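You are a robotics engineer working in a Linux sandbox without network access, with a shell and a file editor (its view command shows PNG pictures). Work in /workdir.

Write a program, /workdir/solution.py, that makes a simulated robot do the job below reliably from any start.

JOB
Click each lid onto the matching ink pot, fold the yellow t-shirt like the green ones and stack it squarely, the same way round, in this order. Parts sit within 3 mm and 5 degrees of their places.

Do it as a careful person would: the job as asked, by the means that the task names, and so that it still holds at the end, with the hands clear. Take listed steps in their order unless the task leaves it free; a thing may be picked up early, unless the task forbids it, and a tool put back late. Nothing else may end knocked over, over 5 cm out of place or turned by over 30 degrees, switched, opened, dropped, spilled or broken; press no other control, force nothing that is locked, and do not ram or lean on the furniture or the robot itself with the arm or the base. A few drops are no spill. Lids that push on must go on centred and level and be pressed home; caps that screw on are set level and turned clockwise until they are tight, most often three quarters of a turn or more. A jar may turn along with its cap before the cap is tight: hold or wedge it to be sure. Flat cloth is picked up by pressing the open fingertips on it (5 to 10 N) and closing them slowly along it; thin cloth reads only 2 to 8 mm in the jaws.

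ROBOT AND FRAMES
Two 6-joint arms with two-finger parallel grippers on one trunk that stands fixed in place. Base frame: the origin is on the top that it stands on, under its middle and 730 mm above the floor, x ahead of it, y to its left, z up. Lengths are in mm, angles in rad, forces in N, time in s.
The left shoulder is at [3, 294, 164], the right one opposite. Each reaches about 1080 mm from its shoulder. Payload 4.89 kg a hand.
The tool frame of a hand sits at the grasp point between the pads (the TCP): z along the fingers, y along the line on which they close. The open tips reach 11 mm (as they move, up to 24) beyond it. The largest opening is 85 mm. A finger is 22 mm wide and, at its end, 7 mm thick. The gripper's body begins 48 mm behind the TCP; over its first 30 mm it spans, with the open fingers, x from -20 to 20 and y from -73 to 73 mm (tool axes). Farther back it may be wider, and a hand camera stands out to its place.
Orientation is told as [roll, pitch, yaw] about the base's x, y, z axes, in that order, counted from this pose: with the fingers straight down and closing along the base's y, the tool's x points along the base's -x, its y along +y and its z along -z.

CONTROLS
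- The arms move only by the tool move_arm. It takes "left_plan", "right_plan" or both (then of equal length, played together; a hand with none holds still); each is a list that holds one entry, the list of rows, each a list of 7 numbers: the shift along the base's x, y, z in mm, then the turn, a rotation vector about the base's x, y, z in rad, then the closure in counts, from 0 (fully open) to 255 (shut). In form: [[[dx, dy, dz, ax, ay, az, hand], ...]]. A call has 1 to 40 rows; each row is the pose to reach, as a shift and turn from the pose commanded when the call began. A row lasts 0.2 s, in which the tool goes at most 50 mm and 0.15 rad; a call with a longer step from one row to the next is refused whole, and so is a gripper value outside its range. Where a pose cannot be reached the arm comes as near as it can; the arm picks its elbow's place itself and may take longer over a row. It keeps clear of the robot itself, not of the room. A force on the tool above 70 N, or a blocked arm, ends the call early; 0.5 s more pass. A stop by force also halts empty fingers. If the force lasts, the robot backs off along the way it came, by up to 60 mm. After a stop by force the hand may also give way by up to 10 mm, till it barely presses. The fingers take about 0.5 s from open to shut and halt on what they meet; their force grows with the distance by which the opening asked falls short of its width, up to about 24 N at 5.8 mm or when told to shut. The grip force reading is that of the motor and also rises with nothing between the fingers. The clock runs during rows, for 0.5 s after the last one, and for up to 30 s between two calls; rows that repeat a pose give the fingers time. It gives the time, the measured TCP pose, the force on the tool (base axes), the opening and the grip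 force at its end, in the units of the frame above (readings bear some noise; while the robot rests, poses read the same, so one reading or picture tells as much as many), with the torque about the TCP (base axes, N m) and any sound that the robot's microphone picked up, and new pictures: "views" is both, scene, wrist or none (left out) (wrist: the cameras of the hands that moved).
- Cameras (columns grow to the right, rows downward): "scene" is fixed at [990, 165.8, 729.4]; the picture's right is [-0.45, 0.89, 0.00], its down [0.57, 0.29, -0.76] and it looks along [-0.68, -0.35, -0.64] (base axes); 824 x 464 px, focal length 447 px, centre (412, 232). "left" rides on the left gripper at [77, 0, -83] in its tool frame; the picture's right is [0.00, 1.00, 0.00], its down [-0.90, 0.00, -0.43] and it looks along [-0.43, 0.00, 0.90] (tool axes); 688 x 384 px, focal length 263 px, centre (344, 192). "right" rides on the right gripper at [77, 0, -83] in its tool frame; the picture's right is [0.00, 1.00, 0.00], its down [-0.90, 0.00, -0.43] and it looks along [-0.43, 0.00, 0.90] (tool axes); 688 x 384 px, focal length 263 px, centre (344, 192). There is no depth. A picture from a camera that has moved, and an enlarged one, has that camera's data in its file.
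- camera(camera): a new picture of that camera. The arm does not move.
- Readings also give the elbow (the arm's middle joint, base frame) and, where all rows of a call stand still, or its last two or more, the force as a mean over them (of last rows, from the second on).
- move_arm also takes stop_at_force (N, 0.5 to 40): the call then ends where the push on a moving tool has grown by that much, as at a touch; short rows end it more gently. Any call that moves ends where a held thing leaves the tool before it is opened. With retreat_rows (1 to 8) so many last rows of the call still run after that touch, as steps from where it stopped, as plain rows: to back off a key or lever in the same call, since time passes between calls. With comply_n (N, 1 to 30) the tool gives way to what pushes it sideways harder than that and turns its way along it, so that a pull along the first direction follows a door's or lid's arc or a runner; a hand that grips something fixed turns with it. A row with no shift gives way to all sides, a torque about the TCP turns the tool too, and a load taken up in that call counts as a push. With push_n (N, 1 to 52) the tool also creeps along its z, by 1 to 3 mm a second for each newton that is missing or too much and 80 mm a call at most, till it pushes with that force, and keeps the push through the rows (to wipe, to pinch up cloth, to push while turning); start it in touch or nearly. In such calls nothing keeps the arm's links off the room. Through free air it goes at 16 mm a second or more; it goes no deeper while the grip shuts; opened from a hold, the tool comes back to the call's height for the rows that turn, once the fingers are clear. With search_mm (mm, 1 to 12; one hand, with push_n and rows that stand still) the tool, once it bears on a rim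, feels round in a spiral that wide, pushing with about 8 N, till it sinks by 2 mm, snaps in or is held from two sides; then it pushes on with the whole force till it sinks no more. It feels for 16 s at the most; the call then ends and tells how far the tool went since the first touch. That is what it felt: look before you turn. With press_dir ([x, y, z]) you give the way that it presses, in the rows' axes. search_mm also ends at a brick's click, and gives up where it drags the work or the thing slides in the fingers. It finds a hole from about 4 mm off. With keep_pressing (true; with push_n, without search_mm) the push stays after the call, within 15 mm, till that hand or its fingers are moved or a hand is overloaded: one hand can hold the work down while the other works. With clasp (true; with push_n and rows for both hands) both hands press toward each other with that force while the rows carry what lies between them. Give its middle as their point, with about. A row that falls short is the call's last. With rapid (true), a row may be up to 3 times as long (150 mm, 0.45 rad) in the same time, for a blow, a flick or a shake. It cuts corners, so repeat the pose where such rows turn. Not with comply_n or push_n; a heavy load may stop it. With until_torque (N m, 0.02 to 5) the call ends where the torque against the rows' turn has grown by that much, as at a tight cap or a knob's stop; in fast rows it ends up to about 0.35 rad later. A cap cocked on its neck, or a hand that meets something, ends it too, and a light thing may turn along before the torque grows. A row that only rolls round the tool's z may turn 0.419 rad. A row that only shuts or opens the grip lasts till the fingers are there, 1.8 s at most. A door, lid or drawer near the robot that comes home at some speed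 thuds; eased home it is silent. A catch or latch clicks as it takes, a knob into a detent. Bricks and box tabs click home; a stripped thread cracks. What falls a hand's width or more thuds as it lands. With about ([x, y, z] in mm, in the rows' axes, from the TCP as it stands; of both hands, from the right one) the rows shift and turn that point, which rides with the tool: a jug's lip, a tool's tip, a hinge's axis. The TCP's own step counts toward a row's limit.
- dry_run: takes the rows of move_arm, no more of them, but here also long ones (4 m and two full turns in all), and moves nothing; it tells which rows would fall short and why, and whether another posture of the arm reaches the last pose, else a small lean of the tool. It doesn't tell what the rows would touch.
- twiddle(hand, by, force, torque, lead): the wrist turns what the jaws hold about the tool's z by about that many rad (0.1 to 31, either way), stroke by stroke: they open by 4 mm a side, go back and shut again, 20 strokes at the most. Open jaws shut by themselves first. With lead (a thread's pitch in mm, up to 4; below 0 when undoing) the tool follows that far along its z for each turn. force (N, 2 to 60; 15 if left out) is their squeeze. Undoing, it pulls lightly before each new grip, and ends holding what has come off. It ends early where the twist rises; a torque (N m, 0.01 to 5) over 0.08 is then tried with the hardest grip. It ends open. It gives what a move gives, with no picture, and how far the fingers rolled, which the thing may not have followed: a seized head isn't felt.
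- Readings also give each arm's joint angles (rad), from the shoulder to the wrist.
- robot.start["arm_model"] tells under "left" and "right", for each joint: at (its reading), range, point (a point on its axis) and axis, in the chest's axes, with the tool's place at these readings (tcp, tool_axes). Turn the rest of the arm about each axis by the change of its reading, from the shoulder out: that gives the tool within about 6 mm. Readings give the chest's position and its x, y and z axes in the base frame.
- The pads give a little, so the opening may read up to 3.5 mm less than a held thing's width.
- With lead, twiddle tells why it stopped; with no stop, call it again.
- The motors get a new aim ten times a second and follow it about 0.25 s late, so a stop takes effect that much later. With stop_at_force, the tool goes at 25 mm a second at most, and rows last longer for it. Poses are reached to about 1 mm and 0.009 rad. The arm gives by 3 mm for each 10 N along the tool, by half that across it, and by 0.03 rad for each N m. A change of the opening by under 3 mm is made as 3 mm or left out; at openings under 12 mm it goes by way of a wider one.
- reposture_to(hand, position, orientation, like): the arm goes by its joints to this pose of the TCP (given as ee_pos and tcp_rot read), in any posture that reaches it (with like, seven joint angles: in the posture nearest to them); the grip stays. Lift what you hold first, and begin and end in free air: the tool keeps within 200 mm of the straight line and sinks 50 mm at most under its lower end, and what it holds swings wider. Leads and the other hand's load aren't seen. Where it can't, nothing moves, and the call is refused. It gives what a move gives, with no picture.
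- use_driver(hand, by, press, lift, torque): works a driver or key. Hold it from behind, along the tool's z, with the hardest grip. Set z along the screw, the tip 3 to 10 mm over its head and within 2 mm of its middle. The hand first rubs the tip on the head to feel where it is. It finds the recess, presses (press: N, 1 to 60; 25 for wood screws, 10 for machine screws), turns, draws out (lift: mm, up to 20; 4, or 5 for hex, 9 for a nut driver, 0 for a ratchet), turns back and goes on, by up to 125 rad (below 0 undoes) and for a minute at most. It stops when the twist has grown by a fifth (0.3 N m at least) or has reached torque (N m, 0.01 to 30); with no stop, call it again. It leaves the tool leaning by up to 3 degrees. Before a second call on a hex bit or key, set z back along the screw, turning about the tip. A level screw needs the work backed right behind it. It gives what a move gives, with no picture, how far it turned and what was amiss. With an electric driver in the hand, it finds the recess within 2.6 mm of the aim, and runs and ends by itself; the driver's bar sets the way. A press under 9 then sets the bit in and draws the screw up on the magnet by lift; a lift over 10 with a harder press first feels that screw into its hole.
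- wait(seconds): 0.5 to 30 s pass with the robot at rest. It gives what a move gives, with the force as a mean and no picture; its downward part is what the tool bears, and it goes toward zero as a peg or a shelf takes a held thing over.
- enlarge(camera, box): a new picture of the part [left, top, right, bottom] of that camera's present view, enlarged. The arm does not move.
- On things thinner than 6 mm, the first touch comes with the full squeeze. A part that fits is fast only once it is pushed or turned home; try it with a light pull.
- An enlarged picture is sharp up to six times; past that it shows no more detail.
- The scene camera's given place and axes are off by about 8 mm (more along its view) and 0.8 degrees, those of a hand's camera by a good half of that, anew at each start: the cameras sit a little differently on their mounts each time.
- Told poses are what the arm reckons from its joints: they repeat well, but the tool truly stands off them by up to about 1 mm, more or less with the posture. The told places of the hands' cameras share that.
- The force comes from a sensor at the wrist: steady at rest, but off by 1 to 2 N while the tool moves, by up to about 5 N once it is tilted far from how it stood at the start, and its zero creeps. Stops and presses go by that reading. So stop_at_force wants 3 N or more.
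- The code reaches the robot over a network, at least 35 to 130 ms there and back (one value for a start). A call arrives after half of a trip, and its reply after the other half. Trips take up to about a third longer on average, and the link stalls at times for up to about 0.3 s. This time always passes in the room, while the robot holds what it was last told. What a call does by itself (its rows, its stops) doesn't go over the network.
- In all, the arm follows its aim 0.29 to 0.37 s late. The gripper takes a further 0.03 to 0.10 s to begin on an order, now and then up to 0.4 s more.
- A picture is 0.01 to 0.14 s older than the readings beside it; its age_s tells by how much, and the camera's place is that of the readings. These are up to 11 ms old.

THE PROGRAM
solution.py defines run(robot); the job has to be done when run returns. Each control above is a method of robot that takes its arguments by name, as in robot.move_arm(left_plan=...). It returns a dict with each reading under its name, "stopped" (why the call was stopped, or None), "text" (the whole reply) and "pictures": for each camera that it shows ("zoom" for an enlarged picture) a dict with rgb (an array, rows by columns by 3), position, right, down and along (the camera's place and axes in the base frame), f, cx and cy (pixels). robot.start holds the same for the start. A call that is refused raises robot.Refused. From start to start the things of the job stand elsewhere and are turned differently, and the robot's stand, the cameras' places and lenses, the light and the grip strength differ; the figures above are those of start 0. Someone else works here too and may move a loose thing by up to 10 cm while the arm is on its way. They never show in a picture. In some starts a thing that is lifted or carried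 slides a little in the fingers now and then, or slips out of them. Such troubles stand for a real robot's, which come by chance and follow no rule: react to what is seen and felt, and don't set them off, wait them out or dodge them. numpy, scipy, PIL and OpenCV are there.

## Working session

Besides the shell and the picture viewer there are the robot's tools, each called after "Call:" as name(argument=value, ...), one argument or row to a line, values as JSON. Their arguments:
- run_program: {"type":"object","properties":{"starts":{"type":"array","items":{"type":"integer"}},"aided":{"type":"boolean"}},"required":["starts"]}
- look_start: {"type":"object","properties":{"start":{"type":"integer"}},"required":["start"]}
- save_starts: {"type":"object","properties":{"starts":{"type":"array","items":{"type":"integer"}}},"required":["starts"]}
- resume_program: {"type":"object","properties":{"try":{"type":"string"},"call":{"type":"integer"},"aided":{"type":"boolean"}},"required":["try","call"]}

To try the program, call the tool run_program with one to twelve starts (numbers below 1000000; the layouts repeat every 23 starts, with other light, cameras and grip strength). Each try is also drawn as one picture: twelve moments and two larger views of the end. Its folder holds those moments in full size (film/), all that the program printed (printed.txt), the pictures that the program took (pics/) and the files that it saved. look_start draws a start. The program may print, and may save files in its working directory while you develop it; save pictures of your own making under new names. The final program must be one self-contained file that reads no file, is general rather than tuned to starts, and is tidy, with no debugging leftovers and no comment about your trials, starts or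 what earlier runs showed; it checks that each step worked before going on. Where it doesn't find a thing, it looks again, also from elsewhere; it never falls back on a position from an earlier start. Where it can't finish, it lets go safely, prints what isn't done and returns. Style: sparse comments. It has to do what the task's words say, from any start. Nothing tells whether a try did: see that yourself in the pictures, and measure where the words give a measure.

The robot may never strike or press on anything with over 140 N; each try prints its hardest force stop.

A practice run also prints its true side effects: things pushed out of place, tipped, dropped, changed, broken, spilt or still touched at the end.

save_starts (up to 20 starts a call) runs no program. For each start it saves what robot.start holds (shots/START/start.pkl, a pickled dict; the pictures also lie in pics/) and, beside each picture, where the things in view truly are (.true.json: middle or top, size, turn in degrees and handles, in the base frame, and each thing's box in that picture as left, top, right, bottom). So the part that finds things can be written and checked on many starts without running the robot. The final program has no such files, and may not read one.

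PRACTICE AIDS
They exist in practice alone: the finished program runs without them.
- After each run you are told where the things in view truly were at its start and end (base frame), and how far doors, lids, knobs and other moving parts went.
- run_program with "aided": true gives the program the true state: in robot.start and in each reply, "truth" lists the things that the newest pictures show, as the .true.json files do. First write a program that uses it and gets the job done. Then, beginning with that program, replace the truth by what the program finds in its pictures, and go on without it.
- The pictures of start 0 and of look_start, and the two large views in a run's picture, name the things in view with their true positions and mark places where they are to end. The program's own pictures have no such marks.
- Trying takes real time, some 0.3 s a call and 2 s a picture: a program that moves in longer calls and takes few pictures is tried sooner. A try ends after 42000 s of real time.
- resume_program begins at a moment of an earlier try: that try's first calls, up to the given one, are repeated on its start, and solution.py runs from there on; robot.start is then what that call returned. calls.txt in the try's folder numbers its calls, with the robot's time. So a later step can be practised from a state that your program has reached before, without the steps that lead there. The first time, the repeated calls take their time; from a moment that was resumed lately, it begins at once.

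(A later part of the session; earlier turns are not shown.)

```bash
cd /workdir && cut -c1-200 runs/013_start13/log.txt | head -50
```

```text
[36] study left 4 37 [-0.6  1.4  1.9] [-0.2  0.1] ['black', 'purple', 'red', 'blue', 'green'] [424.3  78.5  37.3] [51.2 -8.9 -1.2] {'black': array([568.8, 176.1,  15.5]), 'green': array([475.8, 178. ,
[67] study right 4 33 [-0.8  5.3  4. ] [0.1 1.9] ['black', 'purple', 'red', 'blue', 'green'] [425.2  79.   37.2] [51.3 -8.7 -1. ] {'black': array([566.2, 177.1,  15.5]), 'green': array([475. , 176. , 
[73] sight black right [570.8 176.7  19.7] 16.21542462632277 0.8666666666666667
[76] pick black right [105.   0.] None [570.7 177.3  18.3] 16.69511953124048 0.75
[85] picked 36.3 []
[90] seat black [-1.7  0.5 -1. ] 10.122798707245499 1.0 [ 2.5  0.  -1.3] 4.9407752859994565 0.5833333333333334
[96] touch black True 7.540671519508727 [-0.6 -0.6  7.5] ["stopped in row 6 (right hand): the force on the tool changed by as much as was asked; the commanded pose now lies on the row's line, as far a
[139] search 2.990388358852352 ['the right tool went since the first touch: [6.2, 3.6, -2.5]']
[150] press black right 0.0 26 [ 1.7  0.5 -5.3] [-7.5 -7.4 24.7] ['heard: snap']
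[165] sight purple left [644.6 182.8  17.1] 15.498148724872019 0.7833333333333333
[169] pick purple left [105.   0.] None [644.4 184.7  13.4] 19.43895447982457 0.65
[186] picked 36.3 []
[210] seat purple [ 4.1  8.1 -1.3] 1.3233649477003244 1.0 [-1.8 -0.1  1.2] 18.725036006292928 0.7166666666666667
[217] touch purple True 6.391001840430505 [-0.1  0.1  6.4] ["stopped in row 6 (left hand): the force on the tool changed by as much as was asked; the commanded pose now lies on the row's line, as far 
[262] search 0.9910018404305063 ['the left tool went since the first touch: [-4.5, 2.1, 0.0]']
[273] press purple left 0.0 26 [-0.3  0.1 -2. ] [-6.3  3.6 26. ] ['heard: snap']
[282] sight red left [409.8 182.9  18.9] 16.49464254467626 0.85
[285] pick red left [90.  0.] None [409.7 184.6  15.4] 20.510374554871895 0.6
[295] picked 35.9 []
[301] seat red [-3.7  2.1 -1. ] 1.164759906949291 1.0 [ 4.9 -0.2 -1.8] 8.196826817658607 0.5666666666666667
[309] touch red True 6.165189764187772 [-0.9  0.7  6.2] ["stopped in row 7 (left hand): the force on the tool changed by as much as was asked; the commanded pose now lies on the row's line, as far alo
[344] search 3.3651897641877753 ['the left tool went since the first touch: [-1.4, 2.4, -2.6]', 'stopped in row 3 (left hand): it sank and bears again, or is held from two sides; the commanded pose is
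[357] press red left 0.0 26 [ 0.5  0.3 -3.7] [-6.3  3.5 26.7] ['heard: snap']
[368] sight blue left [727.1 150.1  12.4] 13.327400071245368 1.0
[374] pick blue left [0. 0.] None [727.1 150.4  11.9] 12.67071390202695 1.0
[385] picked 35.9 []
[389] seat blue [ 1.6  2.4 -0.5] 0.7610791229773666 1.0 [-1.  -0.4 -1.1] 0.9302133887986369 0.75
[396] touch blue True 1.6465121390184692 [-1.8  0.7  1.6] ["stopped in row 8 (left hand): the force on the tool changed by as much as was asked; the commanded pose now lies on the row's line, as far a
[407] press blue left 0.0 26 [ 0.7 -1.  -1.8] [-3.9  0.7 25.5] ['heard: snap']
[416] sight green left [477.4 178.4  14.1] 1.5325131077592271 0.95
[420] pick green left [345.   0.] None [477.4 178.1  14.8] 0.6868105823350035 0.9333333333333333
[431] picked 35.9 []
[435] seat green [0.7 0.6 0.3] 0.42502316705450394 1.0 [-2.9 -0.2 -1. ] 4.521631866129364 0.5666666666666667
[440] touch green True 6.7328115749760045 [-1.4  1.   6.7] ["stopped in row 5 (left hand): the force on the tool changed by as much as was asked; the commanded pose now lies on the row's line, as far 
[450] search 0.13281157497600304 ['the left tool went since the first touch: [-1.8, 1.1, -6.8]', 'stopped in row 3 (left hand): it sank and bears again, or is held from two sides; the commanded pose i
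[461] press green left 0.0 26 [ 0.6 -3.8 -1.5] [-4.4 -6.7 24.7] ['heard: snap']
```

```bash
cd /workdir && cut -c1-200 runs/013_start17/log.txt | head -36; echo; cut -c1-200 runs/013_start15/log.txt | head -60
```

```text
[27] study left 4 38 [ 2.   2.3 -4.2] [-0.3  0.2] ['black', 'purple', 'red', 'blue', 'green'] [508.6 101.3  35.8] [ 49.8 -14.8   0.2] {'black': array([641.9, 183.7,  15.5]), 'green': array([579.1, 202
[51] study right 4 38 [-0.9 -4.5 -0.3] [-0.2 -1.1] ['black', 'purple', 'red', 'blue', 'green'] [508.2 101.4  35.3] [ 49.8 -14.9   0.1] {'black': array([634.5, 188.1,  15.5]), 'green': array([581.5, 20
[69] sight black left [642.2 182.   20.9] 4.51129331963191 0.6
[75] sight black left [641.9 190.1  17. ] 14.613393500458328 0.8333333333333334
[79] pick black left [75.  0.] None [641.1 189.   15. ] 15.30857400050726 0.8166666666666667
[88] picked 36.1 []
[95] seat black [ 0.6 -0.8  0.4] 1.036209243905696 1.0 [ 0.5  0.6 -0.7] 3.35862984781568 0.5
[102] touch black True 1.4040755332373962 [-0.1 -0.   1.4] ["stopped in row 9 (left hand): the force on the tool changed by as much as was asked; the commanded pose now lies on the row's line, as far 
[111] press black left 0.0 26 [ 0.5 -0.2 -2.7] [-6.5  2.2 25.4] ['heard: snap']
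[122] sight purple left [693.  130.3  20.7] 17.57000734217756 0.8666666666666667
[125] pick purple left [120.   0.] None [692.8 133.7  12.8] 24.919692027340606 0.4666666666666667
[131] picked 52.4 []
[136] sight purple left [693.1 129.8  20.6] 17.421617723881713 0.8333333333333334
[139] pick purple left [120.   0.] None [693.  132.7  14.7] 25.33891795715504 0.5166666666666667
[150] picked 36.1 []
[159] seat purple [0.6 0.  0.4] 0.9813537699643137 1.0 [ 6.5  0.4 -0.2] 11.779860002970093 0.6333333333333333
[164] touch purple True 9.155074277123212 [ 0.1 -0.2  9.2] ["stopped in row 6 (left hand): the force on the tool changed by as much as was asked; the commanded pose now lies on the row's line, as far 
[202] search 8.45507427712321 ['the left tool went since the first touch: [-7.3, 1.5, -0.6]']
[206] seat purple [-2.1 -0.1  0.1] 0.8384963998249798 1.0 [ 0.6 -0.2 -0.3] 0.8669174478213348 0.6
[211] touch purple True 9.046983250754081 [0. 0. 9.] ["stopped in row 5 (left hand): the force on the tool changed by as much as was asked; the commanded pose now lies on the row's line, as far along 
[247] search 16.746983250754084 ['the left tool went since the first touch: [-7.7, 5.5, 7.9]']
[541] sight red left [516.3 218.4  21.5] 4.622080589154094 0.6166666666666667
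[544] pick red left [195.   0.] None [515.9 223.4  12.4] 13.659473128811749 0.4166666666666667
[550] sight red left [516.2 218.6  21. ] 4.409820485536443 0.6
[550] sight red left [516.2 218.6  21. ] 4.52992629394369 0.5833333333333334
[561] sight red left [512.3 222.8  20. ] 6.828271492764526 0.8333333333333334
[565] pick red left [0. 0.] None [513.3 223.5  14.9] 13.719946540962683 0.6166666666666667
[576] picked 37.5 []
[580] seat red [ 0.3 -2.2 -0. ] 0.6930644025546856 1.0 [ 1.9  1.9 -0.1] 3.1877037237307215 0.35
[586] touch red True 12.62695792828844 [ 1.   0.4 12.6] ["stopped in row 4 (left hand): the force on the tool changed by as much as was asked; the commanded pose now lies on the row's line, as far alo
[589] seat red [-1.2 -2.   0.2] 1.0907555570097716 1.0 [ 2.   1.4 -0.4] 4.290589225488519 0.36666666666666664
[597] touch red True 14.497790098933748 [-0.5  0.5 14.5] ["stopped in row 4 (left hand): the force on the tool changed by as much as was asked; the commanded pose now lies on the row's line, as far al
[601] seat red [0.  0.3 0.2] 0.4778961271867083 1.0 [2.5 0.5 0.1] 12.152515046752693 0.5166666666666667
[606] touch red True 14.387032757527223 [ 0.2 -0.3 14.4] ["stopped in row 4 (left hand): the force on the tool changed by as much as was asked; the commanded pose now lies on the row's line, as far al
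[616] seat red [-0.7  0.1 -0.8] 4.4242218030840865 1.0 [2.3 0.1 0.2] 12.032577014930222 0.5333333333333333
[622] touch red True 13.982577639030296 [-1.9 -1.2 13.9] ["stopped in row 4 (left hand): the force on the tool changed by as much as was asked; the commanded pose now lies on the row's line, as far al

[69] study left 4 33 [ 5.1 -3.2  0.4] [0.5 0.5] ['black', 'purple', 'red', 'blue', 'green'] [55.7 78.7 36. ] [28.3 43.6  0.1] {'blue': array([208.8, 398.7,  15.5]), 'green': array([ 24.5, 266.8,  15.5
[102] study right 4 38 [-4.6 -3.6 -6.4] [-1.  -1.4] ['black', 'purple', 'red', 'blue', 'green'] [56.5 78.6 35.1] [28.  43.8  0.3] {'blue': array([196.3, 399.8,  15.5]), 'green': array([ 23.5, 268.6,  
[108] sight black right [ 92.9 299.2  20.4] 16.62289752458238 0.7833333333333333
[112] pick black right [330.   28.6] None [ 96.5 303.   13.9] 35.9277423293564 0.23333333333333334
[119] sight black right [ 93.  299.4  20.4] 16.862569347595805 0.7666666666666667
[123] pick black right [300.   28.6] None [ 95.5 301.5  15.1] 23.366927659155795 0.5666666666666667
[131] picked 51.9 []
[139] sight black right [ 93.  299.4  20.2] 17.107314451931924 0.7833333333333333
[143] pick black right [300.   28.6] None [ 95.5 301.6  15. ] 22.37095927494473 0.4
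[150] sight black right [ 93.  299.2  20.6] 16.991479736021205 0.8166666666666667
[153] pick black right [330.   28.6] None [ 96.1 302.8  13.9] 36.91705040790103 0.26666666666666666
[160] sight black right [ 93.1 299.3  20.2] 17.122092357801403 0.8
[164] pick black right [300.   28.6] None [ 95.6 301.7  14.8] 22.963539233040574 0.4
[171] sight black right [ 92.8 299.4  20.6] 16.941888674194345 0.7833333333333333
[175] pick black right [300.   28.6] None [ 96.4 303.1  13.5] 40.7627835206849 0.3
[180] sight purple right [212.6 312.7  15.1] 1.1489170020035355 1.0
[183] pick purple right [285.   14.3] None [212.4 312.3  15.8] 1.4486580854759292 0.7666666666666667
[192] picked 35.9 []
[201] seat purple [-0.4  0.5 -1. ] 1.4933428725445872 1.0 [-1.5  0.7  2.5] 2.836698623721071 0.5333333333333333
[207] touch purple True 6.191253628840002 [ 0.4 -0.8  6.2] ["stopped in row 8 (right hand): the force on the tool changed by as much as was asked; the commanded pose now lies on the row's line, as far
[256] search 1.2912536288400034 ['the right tool went since the first touch: [0.3, -1.8, -2.0]']
[289] press purple left 0.0 26 [-0.5  0.6 -1.8] [-3.  5. 25.] []
[295] press purple left 0.0 38 [ 0.1 -0.1 -2. ] [-3.3  6.9 37.6] ['heard: snap']
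[304] sight red left [-38.1 202.3  20.6] 20.375587666546476 0.8
[307] pick red left [345.   0.] None [-33.8 204.1  10.6] 31.54893570074436 0.36666666666666664
[312] sight red left [-39.2 202.6  20.9] 21.985404741756682 0.8333333333333334
[315] pick red left [345.   0.] None [-34.  204.   10.6] 29.993811337208427 0.35
[320] sight red left [-38.8 202.7  20.8] 21.579661830750002 0.8
[322] pick red left [345.   0.] None [-33.6 204.1  10.5] 30.449756192431156 0.36666666666666664
[327] sight red left [-38.7 202.8  20.9] 22.468167680120295 0.8333333333333334
[330] pick red left [345.   0.] None [-33.6 203.9  10.1] 31.684537966385022 0.43333333333333335
[334] sight red left [-38.8 202.8  21. ] 22.208728369415677 0.8333333333333334
[337] pick red left [345.   0.] None [-33.7 204.   10.5] 31.05655258702632 0.4166666666666667
[342] sight red left [-38.6 202.8  20.9] 21.700804438845644 0.8
[345] pick red left [345.   0.] None [-33.6 204.   10.3] 31.122407208683367 0.4
[352] sight blue left [206.3 401.6  15.5] 0.7035053267372289 0.9833333333333333
[357] pick blue left [345.  43.] None [205.8 402.6  14.1] 4.3971427297642105 0.7666666666666667
[365] picked 36.3 []
[371] seat blue [ 8.6 -8.4  0.8] 6.803342105554804 1.0 [-0.5  0.8 -1.1] 0.5701370392313326 0.6333333333333333
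[379] touch blue True -0.1757829781042552 [-0.7  2.1  0.1] ["stopped in row 11 (left hand): the force on the tool changed by as much as was asked; the commanded pose now lies on the row's line, as far
[394] press blue left 0.0 26 [ 0.   0.5 -0.8] [-3.3  1.8 25.2] ['heard: snap']
[405] sight green left [ 26.6 274.3  16.3] 0.8637102114955096 1.0
[410] pick green left [240.  43.] None [ 27.6 274.5  14.7] 1.2877583418426721 0.95
[419] picked 35.5 []
[426] seat green [ 4.5 -2.9  1.4] 7.478305373329309 1.0 [ 0.   1.1 -0.2] 1.887553476467016 0.6666666666666666
[434] touch green True 0.20680893455984353 [-1.8  1.1  0.4] ["stopped in row 10 (left hand): the force on the tool changed by as much as was asked; the commanded pose now lies on the row's line, as fa
[448] press green left 0.0 26 [-0.8  1.1 -2.9] [-6.7  2.5 26. ] ['heard: snap']
```

```bash
cd /workdir; ls; ls src tmp runs | head -100; wc -l src/*.py
```

```text
lib.py
mont.py
old
pics
runs
shots
solution.py
src
start0
tmp
runs:
003_start2
004_start2
005_start1
005_start2
005_start4
006_start2
007_start2
008_start1
008_start12
008_start13
008_start17
008_start19
008_start2
008_start4
008_start8
009_start4
010_start0
011_start0
012_start1
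012_start13
012_start14
012_start15
012_start16
012_start17
012_start19
012_start21
012_start22
012_start3
012_start5
012_start9
013_start13
013_start15
013_start17

src:
a_geo.py
b_ink.py
body.py
c_lids.py
core.py
dev.py
e1.py
e2.py
e3.py
e4.py
e5.py
e6.py
e7.py
kin.py
l1.py
l2.py
l3.py
l4.py
vis.py

tmp:
a.png
cal.pkl
fit.py
fit2.py
m.png
m0.png
m1.png
m2.png
m3.png
o.py
pole.py
t1.py
t2.py
t3.py
t4.py
t5.py
t6.py
t7.py
t8.py
  419 src/a_geo.py
  148 src/b_ink.py
   30 src/body.py
  312 src/c_lids.py
  105 src/core.py
   18 src/dev.py
   17 src/e1.py
   14 src/e2.py
   20 src/e3.py
   23 src/e4.py
   13 src/e5.py
   68 src/e6.py
   21 src/e7.py
   53 src/kin.py
   33 src/l1.py
   35 src/l2.py
   25 src/l3.py
    3 src/l4.py
   17 src/vis.py
 1374 total
```

```bash
cd /workdir; cat src/a_geo.py
```

```text
import cv2
import numpy as np
from scipy import ndimage
from scipy.optimize import least_squares, linear_sum_assignment
from scipy.spatial.transform import Rotation

HANDS = ("left", "right")
OTHER = {"left": "right", "right": "left"}
Z = np.array([0.0, 0.0, 1.0])
DOWN = np.diag([-1.0, 1.0, -1.0])
CAM_AT = np.array([77.0, 0.0, -83.0])
CAM_TILT = 0.4435


class Unfinished(Exception):
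    pass


# ---------------------------------------------------------------- geometry

def norm(v):
    return np.linalg.norm(v, axis=-1)


def dot(a, b):
    return (a * b).sum(-1)


def unit(v):
    v = np.asarray(v, float)
    return v / np.maximum(norm(v), 1e-9)[..., None]


def wrap(a, period=2 * np.pi):
    return (a + period / 2) % period - period / 2


def at(p, z):
    return np.array([p[0], p[1], z], float)


def heading(v):
    return float(np.arctan2(v[1], v[0]))


def level(angle):
    return np.array([np.cos(angle), np.sin(angle), 0.0])


def turn(v):
    return Rotation.from_rotvec(v).as_matrix()


def rotvec(m):
    return Rotation.from_matrix(m).as_rotvec()


def tool(yaw=0.0, pitch=0.0, roll=0.0):
    return Rotation.from_euler("xyz", [roll, pitch, yaw]).as_matrix() @ DOWN


def lean(r, toward, angle):
    """The tool tipped so that its fingers point more toward a level direction."""
    return turn(unit(np.cross(at(toward, 0), Z)) * angle) @ r


def tip_to(normal):
    """The smallest rotation that takes the vertical to a direction."""
    x, y, z = normal
    return np.array([[1 - x * x / (1 + z), -x * y / (1 + z), x], [-x * y / (1 + z), 1 - y * y / (1 + z), y], [-x, -y, z]])


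def counts(width):
    return float(np.clip(255 * (1 - width / 85.0), 0, 255))


def project(pic, points):
    d = np.asarray(points, float) - pic["position"]
    u = np.stack([d @ pic["right"], d @ pic["down"]], -1) / np.maximum(d @ pic["along"], 1e-3)[..., None]
    return pic["f"] * u * (1 + pic["bend"] * np.minimum(dot(u, u), 3))[..., None] + [pic["cx"], pic["cy"]]


def on_plane(pic, pixels, z):
    u = seen = (np.asarray(pixels, float) - [pic["cx"], pic["cy"]]) / pic["f"]
    for _ in range(3):
        u = seen / (1 + pic["bend"] * np.minimum(dot(u, u), 3))[..., None]
    d = pic["along"] + u[..., :1] * pic["right"] + u[..., 1:] * pic["down"]
    return pic["position"] + d * (z - pic["position"][2]) / np.minimum(d[..., 2:], -1e-6)


def corrected(pic, error):
    """A picture's camera data, put right for how the camera sits on its mount and for its lens."""
    axes = np.stack([pic["right"], pic["down"], pic["along"]], 1)
    right, down, along = (axes @ turn(error[3:6])).T
    return {**pic, "position": pic["position"] + axes @ error[:3], "right": right, "down": down, "along": along,
            "f": pic["f"] * (1 + error[6]), "bend": pic.get("bend", 0.0) + error[7]}


# ---------------------------------------------------------------- the arms' shape

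UPPER, FORE, OFFSET, WRIST, FLANGE = 425.0, 392.2, 134.0, 100.0, 242.0
BASES = {"left": np.array([60.0, 420.0, 164.0]), "right": np.array([60.0, -420.0, 164.0])}
SIDE = {"left": -1.0, "right": 1.0}
LIMITS = np.array([[-2.92, -1.6, 0.2, -1.1, 0.3, -2.98], [2.92, 1.9, 2.8, 4.7, 2.85, 2.98]])
# base, shoulder, upper arm, elbow, forearm, three wrist links, knuckles, camera, fingers
RADII = np.array([66.0, 62, 52, 58, 42, 44, 42, 46, 34, 24, 18])
MAST = (np.array([[0, 0, 0], [0, 0, 0], [-60, 0, 75]], float), np.array([[0, 0, 1200], [0, 0, 45], [35, 0, 75]], float),
        np.array([18.0, 42, 32]))
PARKING = (-2.8, -2.1, -1.4, -0.7, 0.0, 0.7)
MAST_ROOM = np.array([15.0, 15, 30, 18, 18, 15, 15, 15, 15, 15])[:, None]


def joints(hand, p, r):
    """Joint angles for tool poses; NaN where a pose is out of reach."""
    side, z = SIDE[hand], r[..., 2]
    w = p - FLANGE * z - BASES[hand]
    with np.errstate(invalid="ignore"):
        base = wrap(np.arctan2(w[..., 1], w[..., 0]) - side * np.arcsin(OFFSET / norm(w[..., :2])))
        out = np.stack([np.cos(base), np.sin(base), 0 * base], -1)
        across = np.cross(Z, out)
        link = unit(np.cross(z, across))
        u, v = dot(w - WRIST * link, out), w[..., 2] - WRIST * link[..., 2]
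        elbow = np.arccos((u * u + v * v - UPPER ** 2 - FORE ** 2) / (2 * UPPER * FORE))
        shoulder = np.arctan2(u, v) - np.arctan2(FORE * np.sin(elbow), UPPER + FORE * np.cos(elbow))
        bend = 1.8 + wrap(shoulder + elbow - np.arctan2(dot(link, out), link[..., 2]) + np.pi / 2 - 1.8)
        swing = np.arccos(np.clip(side * dot(z, across), -1, 1))
    roll = np.arctan2(dot(link, r[..., 1]), -dot(link, r[..., 0]))
    return np.stack([side * base, shoulder, elbow, bend, swing, side * roll], -1)


def limbs(hand, q):
    """For rows of joint angles: the TCP, the tool axes and the arm as capsules (ends, ends, radii)."""
    side = SIDE[hand]
    base, shoulder, elbow, bend, swing, roll = np.atleast_2d(q).T[..., None]
    out = np.concatenate([np.cos(base), side * np.sin(base), 0 * base], -1)
    n = side * np.cross(Z, out)

    def aim(angle):
        return np.sin(angle) * out + np.cos(angle) * Z

    foot = BASES[hand] + 0 * out
    knee = foot + UPPER * aim(shoulder)
    wrist = knee + FORE * aim(shoulder + elbow)
    link = aim(shoulder + elbow - bend + np.pi / 2)
    z = np.cos(swing) * n + np.sin(swing) * side * np.cross(n, link)
    x = -np.cos(roll) * link - side * np.sin(roll) * np.cross(z, link)
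    y = np.cross(z, x)
    centre = wrist + OFFSET * n + WRIST * link
    p = centre + FLANGE * z
    ends = [(foot - 150 * Z, foot + 15 * Z), (foot + 40 * n, foot + 160 * n), (foot + 138 * n, knee + 138 * n),
            (knee + 20 * n, knee + 150 * n), (knee + 7 * n, wrist + 7 * n), (wrist - 10 * n, wrist + 130 * n),
            (wrist + OFFSET * n - 15 * link, centre), (centre - 20 * z, p - 110 * z),
            (p - 35 * y - 70 * z, p + 35 * y - 70 * z), (p - 50 * x - 100 * z, p + 80 * x - 100 * z),
            (p - 50 * z, p + 5 * z)]
    first, second = (np.stack(e, 1) for e in zip(*ends))
    return p, np.stack([x, y, z], -1), (first, second, RADII)


def part(capsules, which):
    return capsules[0][..., which, :], capsules[1][..., which, :], capsules[2][which]


def gaps(first, second):
    """Distances between the surfaces of every capsule of one set and every capsule of another."""
    a, b = (e[..., :, None, :] for e in first[:2])
    c, d = (e[..., None, :, :] for e in second[:2])
    u, v, w = b - a, d - c, a - c
    uu, vv, uv, uw, vw = dot(u, u), dot(v, v), dot(u, v), dot(u, w), dot(v, w)
    s = np.clip((uv * vw - vv * uw) / (uu * vv - uv ** 2 + 1e-6), 0, 1)
    t = np.clip((uv * s + vw) / vv, 0, 1)
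    s = np.clip((uv * t - uw) / uu, 0, 1)
    return norm(w + s[..., None] * u - t[..., None] * v) - first[2][:, None] - second[2]


def lowest(body):
    return np.minimum(body[0], body[1])[:, 3:, 2] - RADII[3:]


def room(hand, q, other=None, floor=None):
    """Spare clearance of each row of joint angles, in mm; below zero the posture is not to be used."""
    q = np.atleast_2d(q)
    body = limbs(hand, q)[2]
    fixed = part(limbs(OTHER[hand], np.zeros(6))[2], [0])
    spare = [300 * np.minimum(q - LIMITS[0], LIMITS[1] - q),
             gaps(part(body, slice(7, None)), part(body, slice(0, 3))) - 50,
             gaps(part(body, [8, 9]), part(body, [4])) - [[42], [15]],
             gaps(part(body, slice(1, None)), MAST) - MAST_ROOM,
             gaps(part(body, slice(1, None)), fixed if other is None else limbs(OTHER[hand], other)[2]) - 24]
    spare.append(lowest(body)[:, :-1] - 8 if floor is None else lowest(body) - floor)
    spare.append(UPPER * np.sin(q[:, 1]) + FORE * np.sin(q[:, 1] + q[:, 2])
                 + WRIST * np.cos(q[:, 1] + q[:, 2] - q[:, 3]) - 60)
    return np.nan_to_num(np.min([s.reshape(len(q), -1).min(1) for s in spare], 0), nan=-999.0)


def parked(angle):
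    return np.array([angle, -0.35, 1.2, 0.85, np.pi / 2, 0.0])


def between(first, second, step=45.0, spin=0.14):
    """Poses along the straight way from one pose to another, without the first."""
    (p0, r0), (p1, r1) = first, second
    w = rotvec(r1 @ r0.T)
    n = int(np.ceil(max(norm(p1 - p0) / step, norm(w) / spin, 1)))
    f = np.arange(1, n + 1)[:, None] / n
    return p0 + f * (p1 - p0), turn(f * w) @ r0


def free_way(hand, start, goal, other):
    """Poses that lead from start to goal clear of the robot and above the things on the table, or None."""
    q0, q1 = joints(hand, *start), joints(hand, *goal)
    ends = np.array([q0, q1])
    floor = min(lowest(limbs(hand, ends)[2]).min() - 25, 130)
    need = min(room(hand, ends, other).min() - 3, 8)

    def clear(q):
        return np.abs(np.diff(q, axis=0)).max() < 0.2 and room(hand, q, other, floor).min() >= need

    def line(a, b):
        return np.linspace(a, b, int(np.abs(b - a).max() / 0.025) + 2)

    ways = [np.vstack([q0, joints(hand, *between(start, goal, 10.0, 0.03))]), line(q0, q1)]
    q = next((w for w in ways if clear(w)), None)
    rng = np.random.default_rng(0)
    for spread in np.linspace(0.1, 0.9, 12):
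        if q is not None:
            break
        middle = (q0 + q1) / 2
        via = middle + (parked(0) - middle) * rng.random((150, 1)) * [0, 1, 1, 1, 1, 0] + rng.normal(0, spread, (150, 6))
        via = via[room(hand, via, other, floor) > need]
        via = via[np.argsort(norm(via - q0) + norm(via - q1))][:30]
        leave = [v for v in via if clear(line(q0, v))][:8]
        enter = [v for v in via if clear(line(v, q1))][:8]
        pairs = sorted(((a, b) for a in leave for b in enter),
                       key=lambda ab: norm(ab[0] - q0) + norm(ab[1] - ab[0]) + norm(q1 - ab[1]))
        q = next((np.vstack([line(q0, a), line(a, b), line(b, q1)]) for a, b in pairs if clear(line(a, b))), None)
    if q is None:
        return None
    p, r, _ = limbs(hand, q)
    rows = [0]
    for i in range(2, len(q)):
        if norm(p[i] - p[rows[-1]]) > 47 or norm(rotvec(r[i] @ r[rows[-1]].T)) > 0.142:
            rows.append(i - 1)
    rows = rows[1:] + [len(q) - 1]
    return p[rows], r[rows]


# ---------------------------------------------------------------- moving and looking

class Arms:
    def __init__(self, robot):
        self.robot, self.last = robot, robot.start
        self.grip = {h: counts(self.width(h)) for h in HANDS}
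        self.aim = {h: self.pose(h) for h in HANDS}
        self.mount = {camera: np.zeros(8) for camera in (*HANDS, "scene")}
        self.short = False

    def pos(self, hand):
        return np.array(self.last[hand + "_ee_pos"], float)

    def rot(self, hand):
        return tool(*self.last[hand + "_tcp_rot"][::-1])

    def pose(self, hand):
        return self.pos(hand), self.rot(hand)

    def angles(self, hand):
        return np.delete(self.last[hand + "_joint angles"], 2)

    def width(self, hand):
        return self.last[hand + "_grip_width"]

    def force(self, hand):
        return np.array(self.last[hand + "_force"], float)

    def heard(self, sound):
        return any(line.startswith("heard") and sound in line for line in self.last["text"].splitlines())

    def follow(self, paths, **options):
        """Plays one (position, axes, grip) a row for each hand named; true if all rows were played."""
        n = max(len(path) for path in paths.values())
        for first in range(0, n, 40):
            plans = {}
            for hand, path in paths.items():
                path = (list(path) + [path[-1]] * (n - len(path)))[first:first + 40]
                p0, r0 = self.aim[hand]
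                plans[hand + "_plan"] = [[[*map(float, p - p0), *map(float, rotvec(r @ r0.T)), float(g)]
                                          for p, r, g in path]]
                *self.aim[hand], self.grip[hand] = path[-1]
            self.last = self.robot.move_arm(**plans, **options)
            self.short = "out of reach" in self.last["text"]
            ended = self.short or bool(self.last["stopped"])
            for hand in paths:
                p, r = self.pose(hand)
                force = self.force(hand)
                if ended or "push_n" in options or norm(p - self.aim[hand][0]) > 4 + 0.5 * norm(force):
                    self.aim[hand] = (p - 0.2 * force - 0.15 * (force @ r[:, 2]) * r[:, 2], r)
            if ended:
                return False
        return True

    def route(self, goals, step=45.0, spin=0.14):
        """Rows for straight moves in step; goals maps a hand to a list of (position, axes, grip), None keeping one."""
        paths = {h: [] for h in goals}
        now = {h: (*self.aim[h], self.grip[h]) for h in goals}
        for k in range(max(len(way) for way in goals.values())):
            legs = {}
            for h, way in goals.items():
                goal = (*way[min(k, len(way) - 1)], None, None)
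                legs[h] = [now[h][i] if goal[i] is None else goal[i] for i in range(3)]
            n = max(len(between(now[h][:2], legs[h][:2], step, spin)[0]) for h in goals)
            for h, (p, r, g) in legs.items():
                p0, r0, _ = now[h]
                w = rotvec(r @ r0.T)
                paths[h] += [(p0 + (p - p0) * i / n, turn(w * i / n) @ r0, g) for i in range(1, n + 1)]
                now[h] = (p, r, g)
        return paths

    def go(self, hand, *way, step=45.0, **options):
        return self.follow(self.route({hand: way}, step), **options)

    def travel(self, hand, p, r, grip=None):
        """Goes through free air, parking the other arm where it is in the way."""
        other = OTHER[hand]
        for _ in range(3):
            way = None
            if room(hand, joints(hand, p, r), self.angles(other))[0] > -8:
                way = free_way(hand, self.aim[hand], (p, r), self.angles(other))
            if way is None:
                self.make_way(hand, joints(hand, p, r)[None])
                way = free_way(hand, self.aim[hand], (p, r), self.angles(other))
            if way is None:
                return False
            if self.follow({hand: [(*pose, self.grip[hand] if grip is None else grip) for pose in zip(*way)]}):
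                return True
            if not self.short:
                return False
            self.go(hand, (self.pos(hand) + 50 * Z,))
        return False

    def make_way(self, hand, q):
        """Parks the other arm where it leaves most room for these postures."""
        other = OTHER[hand]
        now = self.angles(other)

        def merit(angle):
            return min(room(hand, q, parked(angle)).min(), 40) - 3 * abs(angle - now[0])

        for angle in sorted(PARKING, key=merit, reverse=True)[:3]:
            p, r, _ = limbs(other, parked(angle))
            way = free_way(other, self.aim[other], (p[0], r[0]), self.angles(hand))
            if way is not None:
                return self.follow({other: [(*pose, self.grip[other]) for pose in zip(*way)]})
        return False

    def rate(self, hand, p, r, target=None):
        """Costs of choices, each a row of poses, with the other arm where it stands or parked.

        With a target, the hand's camera has to see it from the first pose."""
        q = joints(hand, p, np.broadcast_to(r, p.shape + (3,)))
        costs = np.full((1 + len(PARKING), len(q)), np.inf)
        fit = room(hand, q.reshape(-1, 6)).reshape(len(q), -1).min(1) > -6
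        if not fit.any():
            return costs[0], costs[0]
        q = q[fit]
        if target is not None:
            tcp, axes, body = limbs(hand, q[:, 0])
            sight = ((tcp + axes @ CAM_AT)[:, None], (target + 40 * Z + 0 * tcp)[:, None], np.array([25.0]))
            own = np.minimum(gaps(sight, part(body, slice(0, 6))).min((1, 2)), gaps(sight, MAST).min((1, 2)))
        for k, other in enumerate([self.angles(OTHER[hand])] + [parked(a) for a in PARKING]):
            spare = room(hand, q.reshape(-1, 6), other).reshape(len(q), -1).min(1)
            if target is not None:
                spare = np.min([spare, own, gaps(sight, limbs(OTHER[hand], other)[2]).min((1, 2))], 0)
            costs[k, fit] = np.where(spare > -6, (np.maximum(20 - spare, 0) / 12) ** 2, np.inf) + 0.4 * (k > 0)
        costs[:, fit] += 0.06 * np.abs(q[:, 0] - self.angles(hand)).sum(1)
        return costs.min(0), costs.argmin(0)

    def enter(self, hand, p, r, parking, grip=None):
        """Goes to a pose that rate() has approved, the other arm parked as it asked."""
        if parking:
            spot, axes, _ = limbs(OTHER[hand], parked(PARKING[parking - 1]))
            if not self.travel(OTHER[hand], spot[0], axes[0]):
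                return False
        return self.travel(hand, p, r, grip)

    def view(self, target, distance, hands=HANDS, slant=0.0, side=0.0, spin=None):
        """Aims a hand's camera at a target, if it can from straight above or at a slant; gives the hand or None."""
        tips = [tip_to(Z * np.cos(slant) + level(side) * np.sin(slant))]
        tips += [tip_to(Z * np.cos(a) + level(b) * np.sin(a)) for a in (0.25, 0.5, 0.75) for b in np.arange(8) * np.pi / 4]
        yaws = np.arange(12) * np.pi / 6
        r = np.array([tip @ tool(yaw, CAM_TILT) for tip in tips for yaw in yaws])
        back = np.repeat([tip[:, 2] for tip in tips], len(yaws), 0)
        p = target + distance * back - r @ CAM_AT
        wish = 4 * norm(back - back[0]) + (0 if spin is None else 0.7 * np.tile(np.abs(wrap(yaws - spin)), len(tips)))
        choices = []
        for rank, hand in enumerate(hands):
            cost, parking = self.rate(hand, p[:, None], r[:, None], target)
            cost = cost + wish + 0.5 * rank
            choices += [(cost[i], hand, i, parking[i]) for i in np.argsort(cost)[:3] if np.isfinite(cost[i])]
        for _, hand, i, parking in sorted(choices):
            if self.enter(hand, p[i], r[i], parking):
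                return hand
        return None

    def picture(self, camera, box=None):
        if box is None:
            pic = self.robot.camera(camera=camera)["pictures"][camera]
        else:
            pic = self.robot.enlarge(camera=camera, box=[int(v) for v in box])["pictures"]["zoom"]
        return corrected(pic, self.mount[camera])

    def close_up(self, hand, target, half):
        """An enlarged picture of what lies within some mm of a point."""
        p, r = self.pose(hand)
        lens = {"position": p + r @ CAM_AT, "right": r[:, 1], "along": r @ [-np.sin(CAM_TILT), 0, np.cos(CAM_TILT)],
                "down": r @ [-np.cos(CAM_TILT), 0, -np.sin(CAM_TILT)], "f": 263.0, "cx": 344.0, "cy": 192.0}
        lens = corrected(lens, self.mount[hand])
        size = np.clip(263 * half / max((target - lens["position"]) @ lens["along"], 50), 32, 192) * np.array([688 / 384, 1])
        middle = np.clip(project(lens, target), size, [688, 384] - size)
        return self.picture(hand, np.round([*(middle - size), *(middle + size)]))
```

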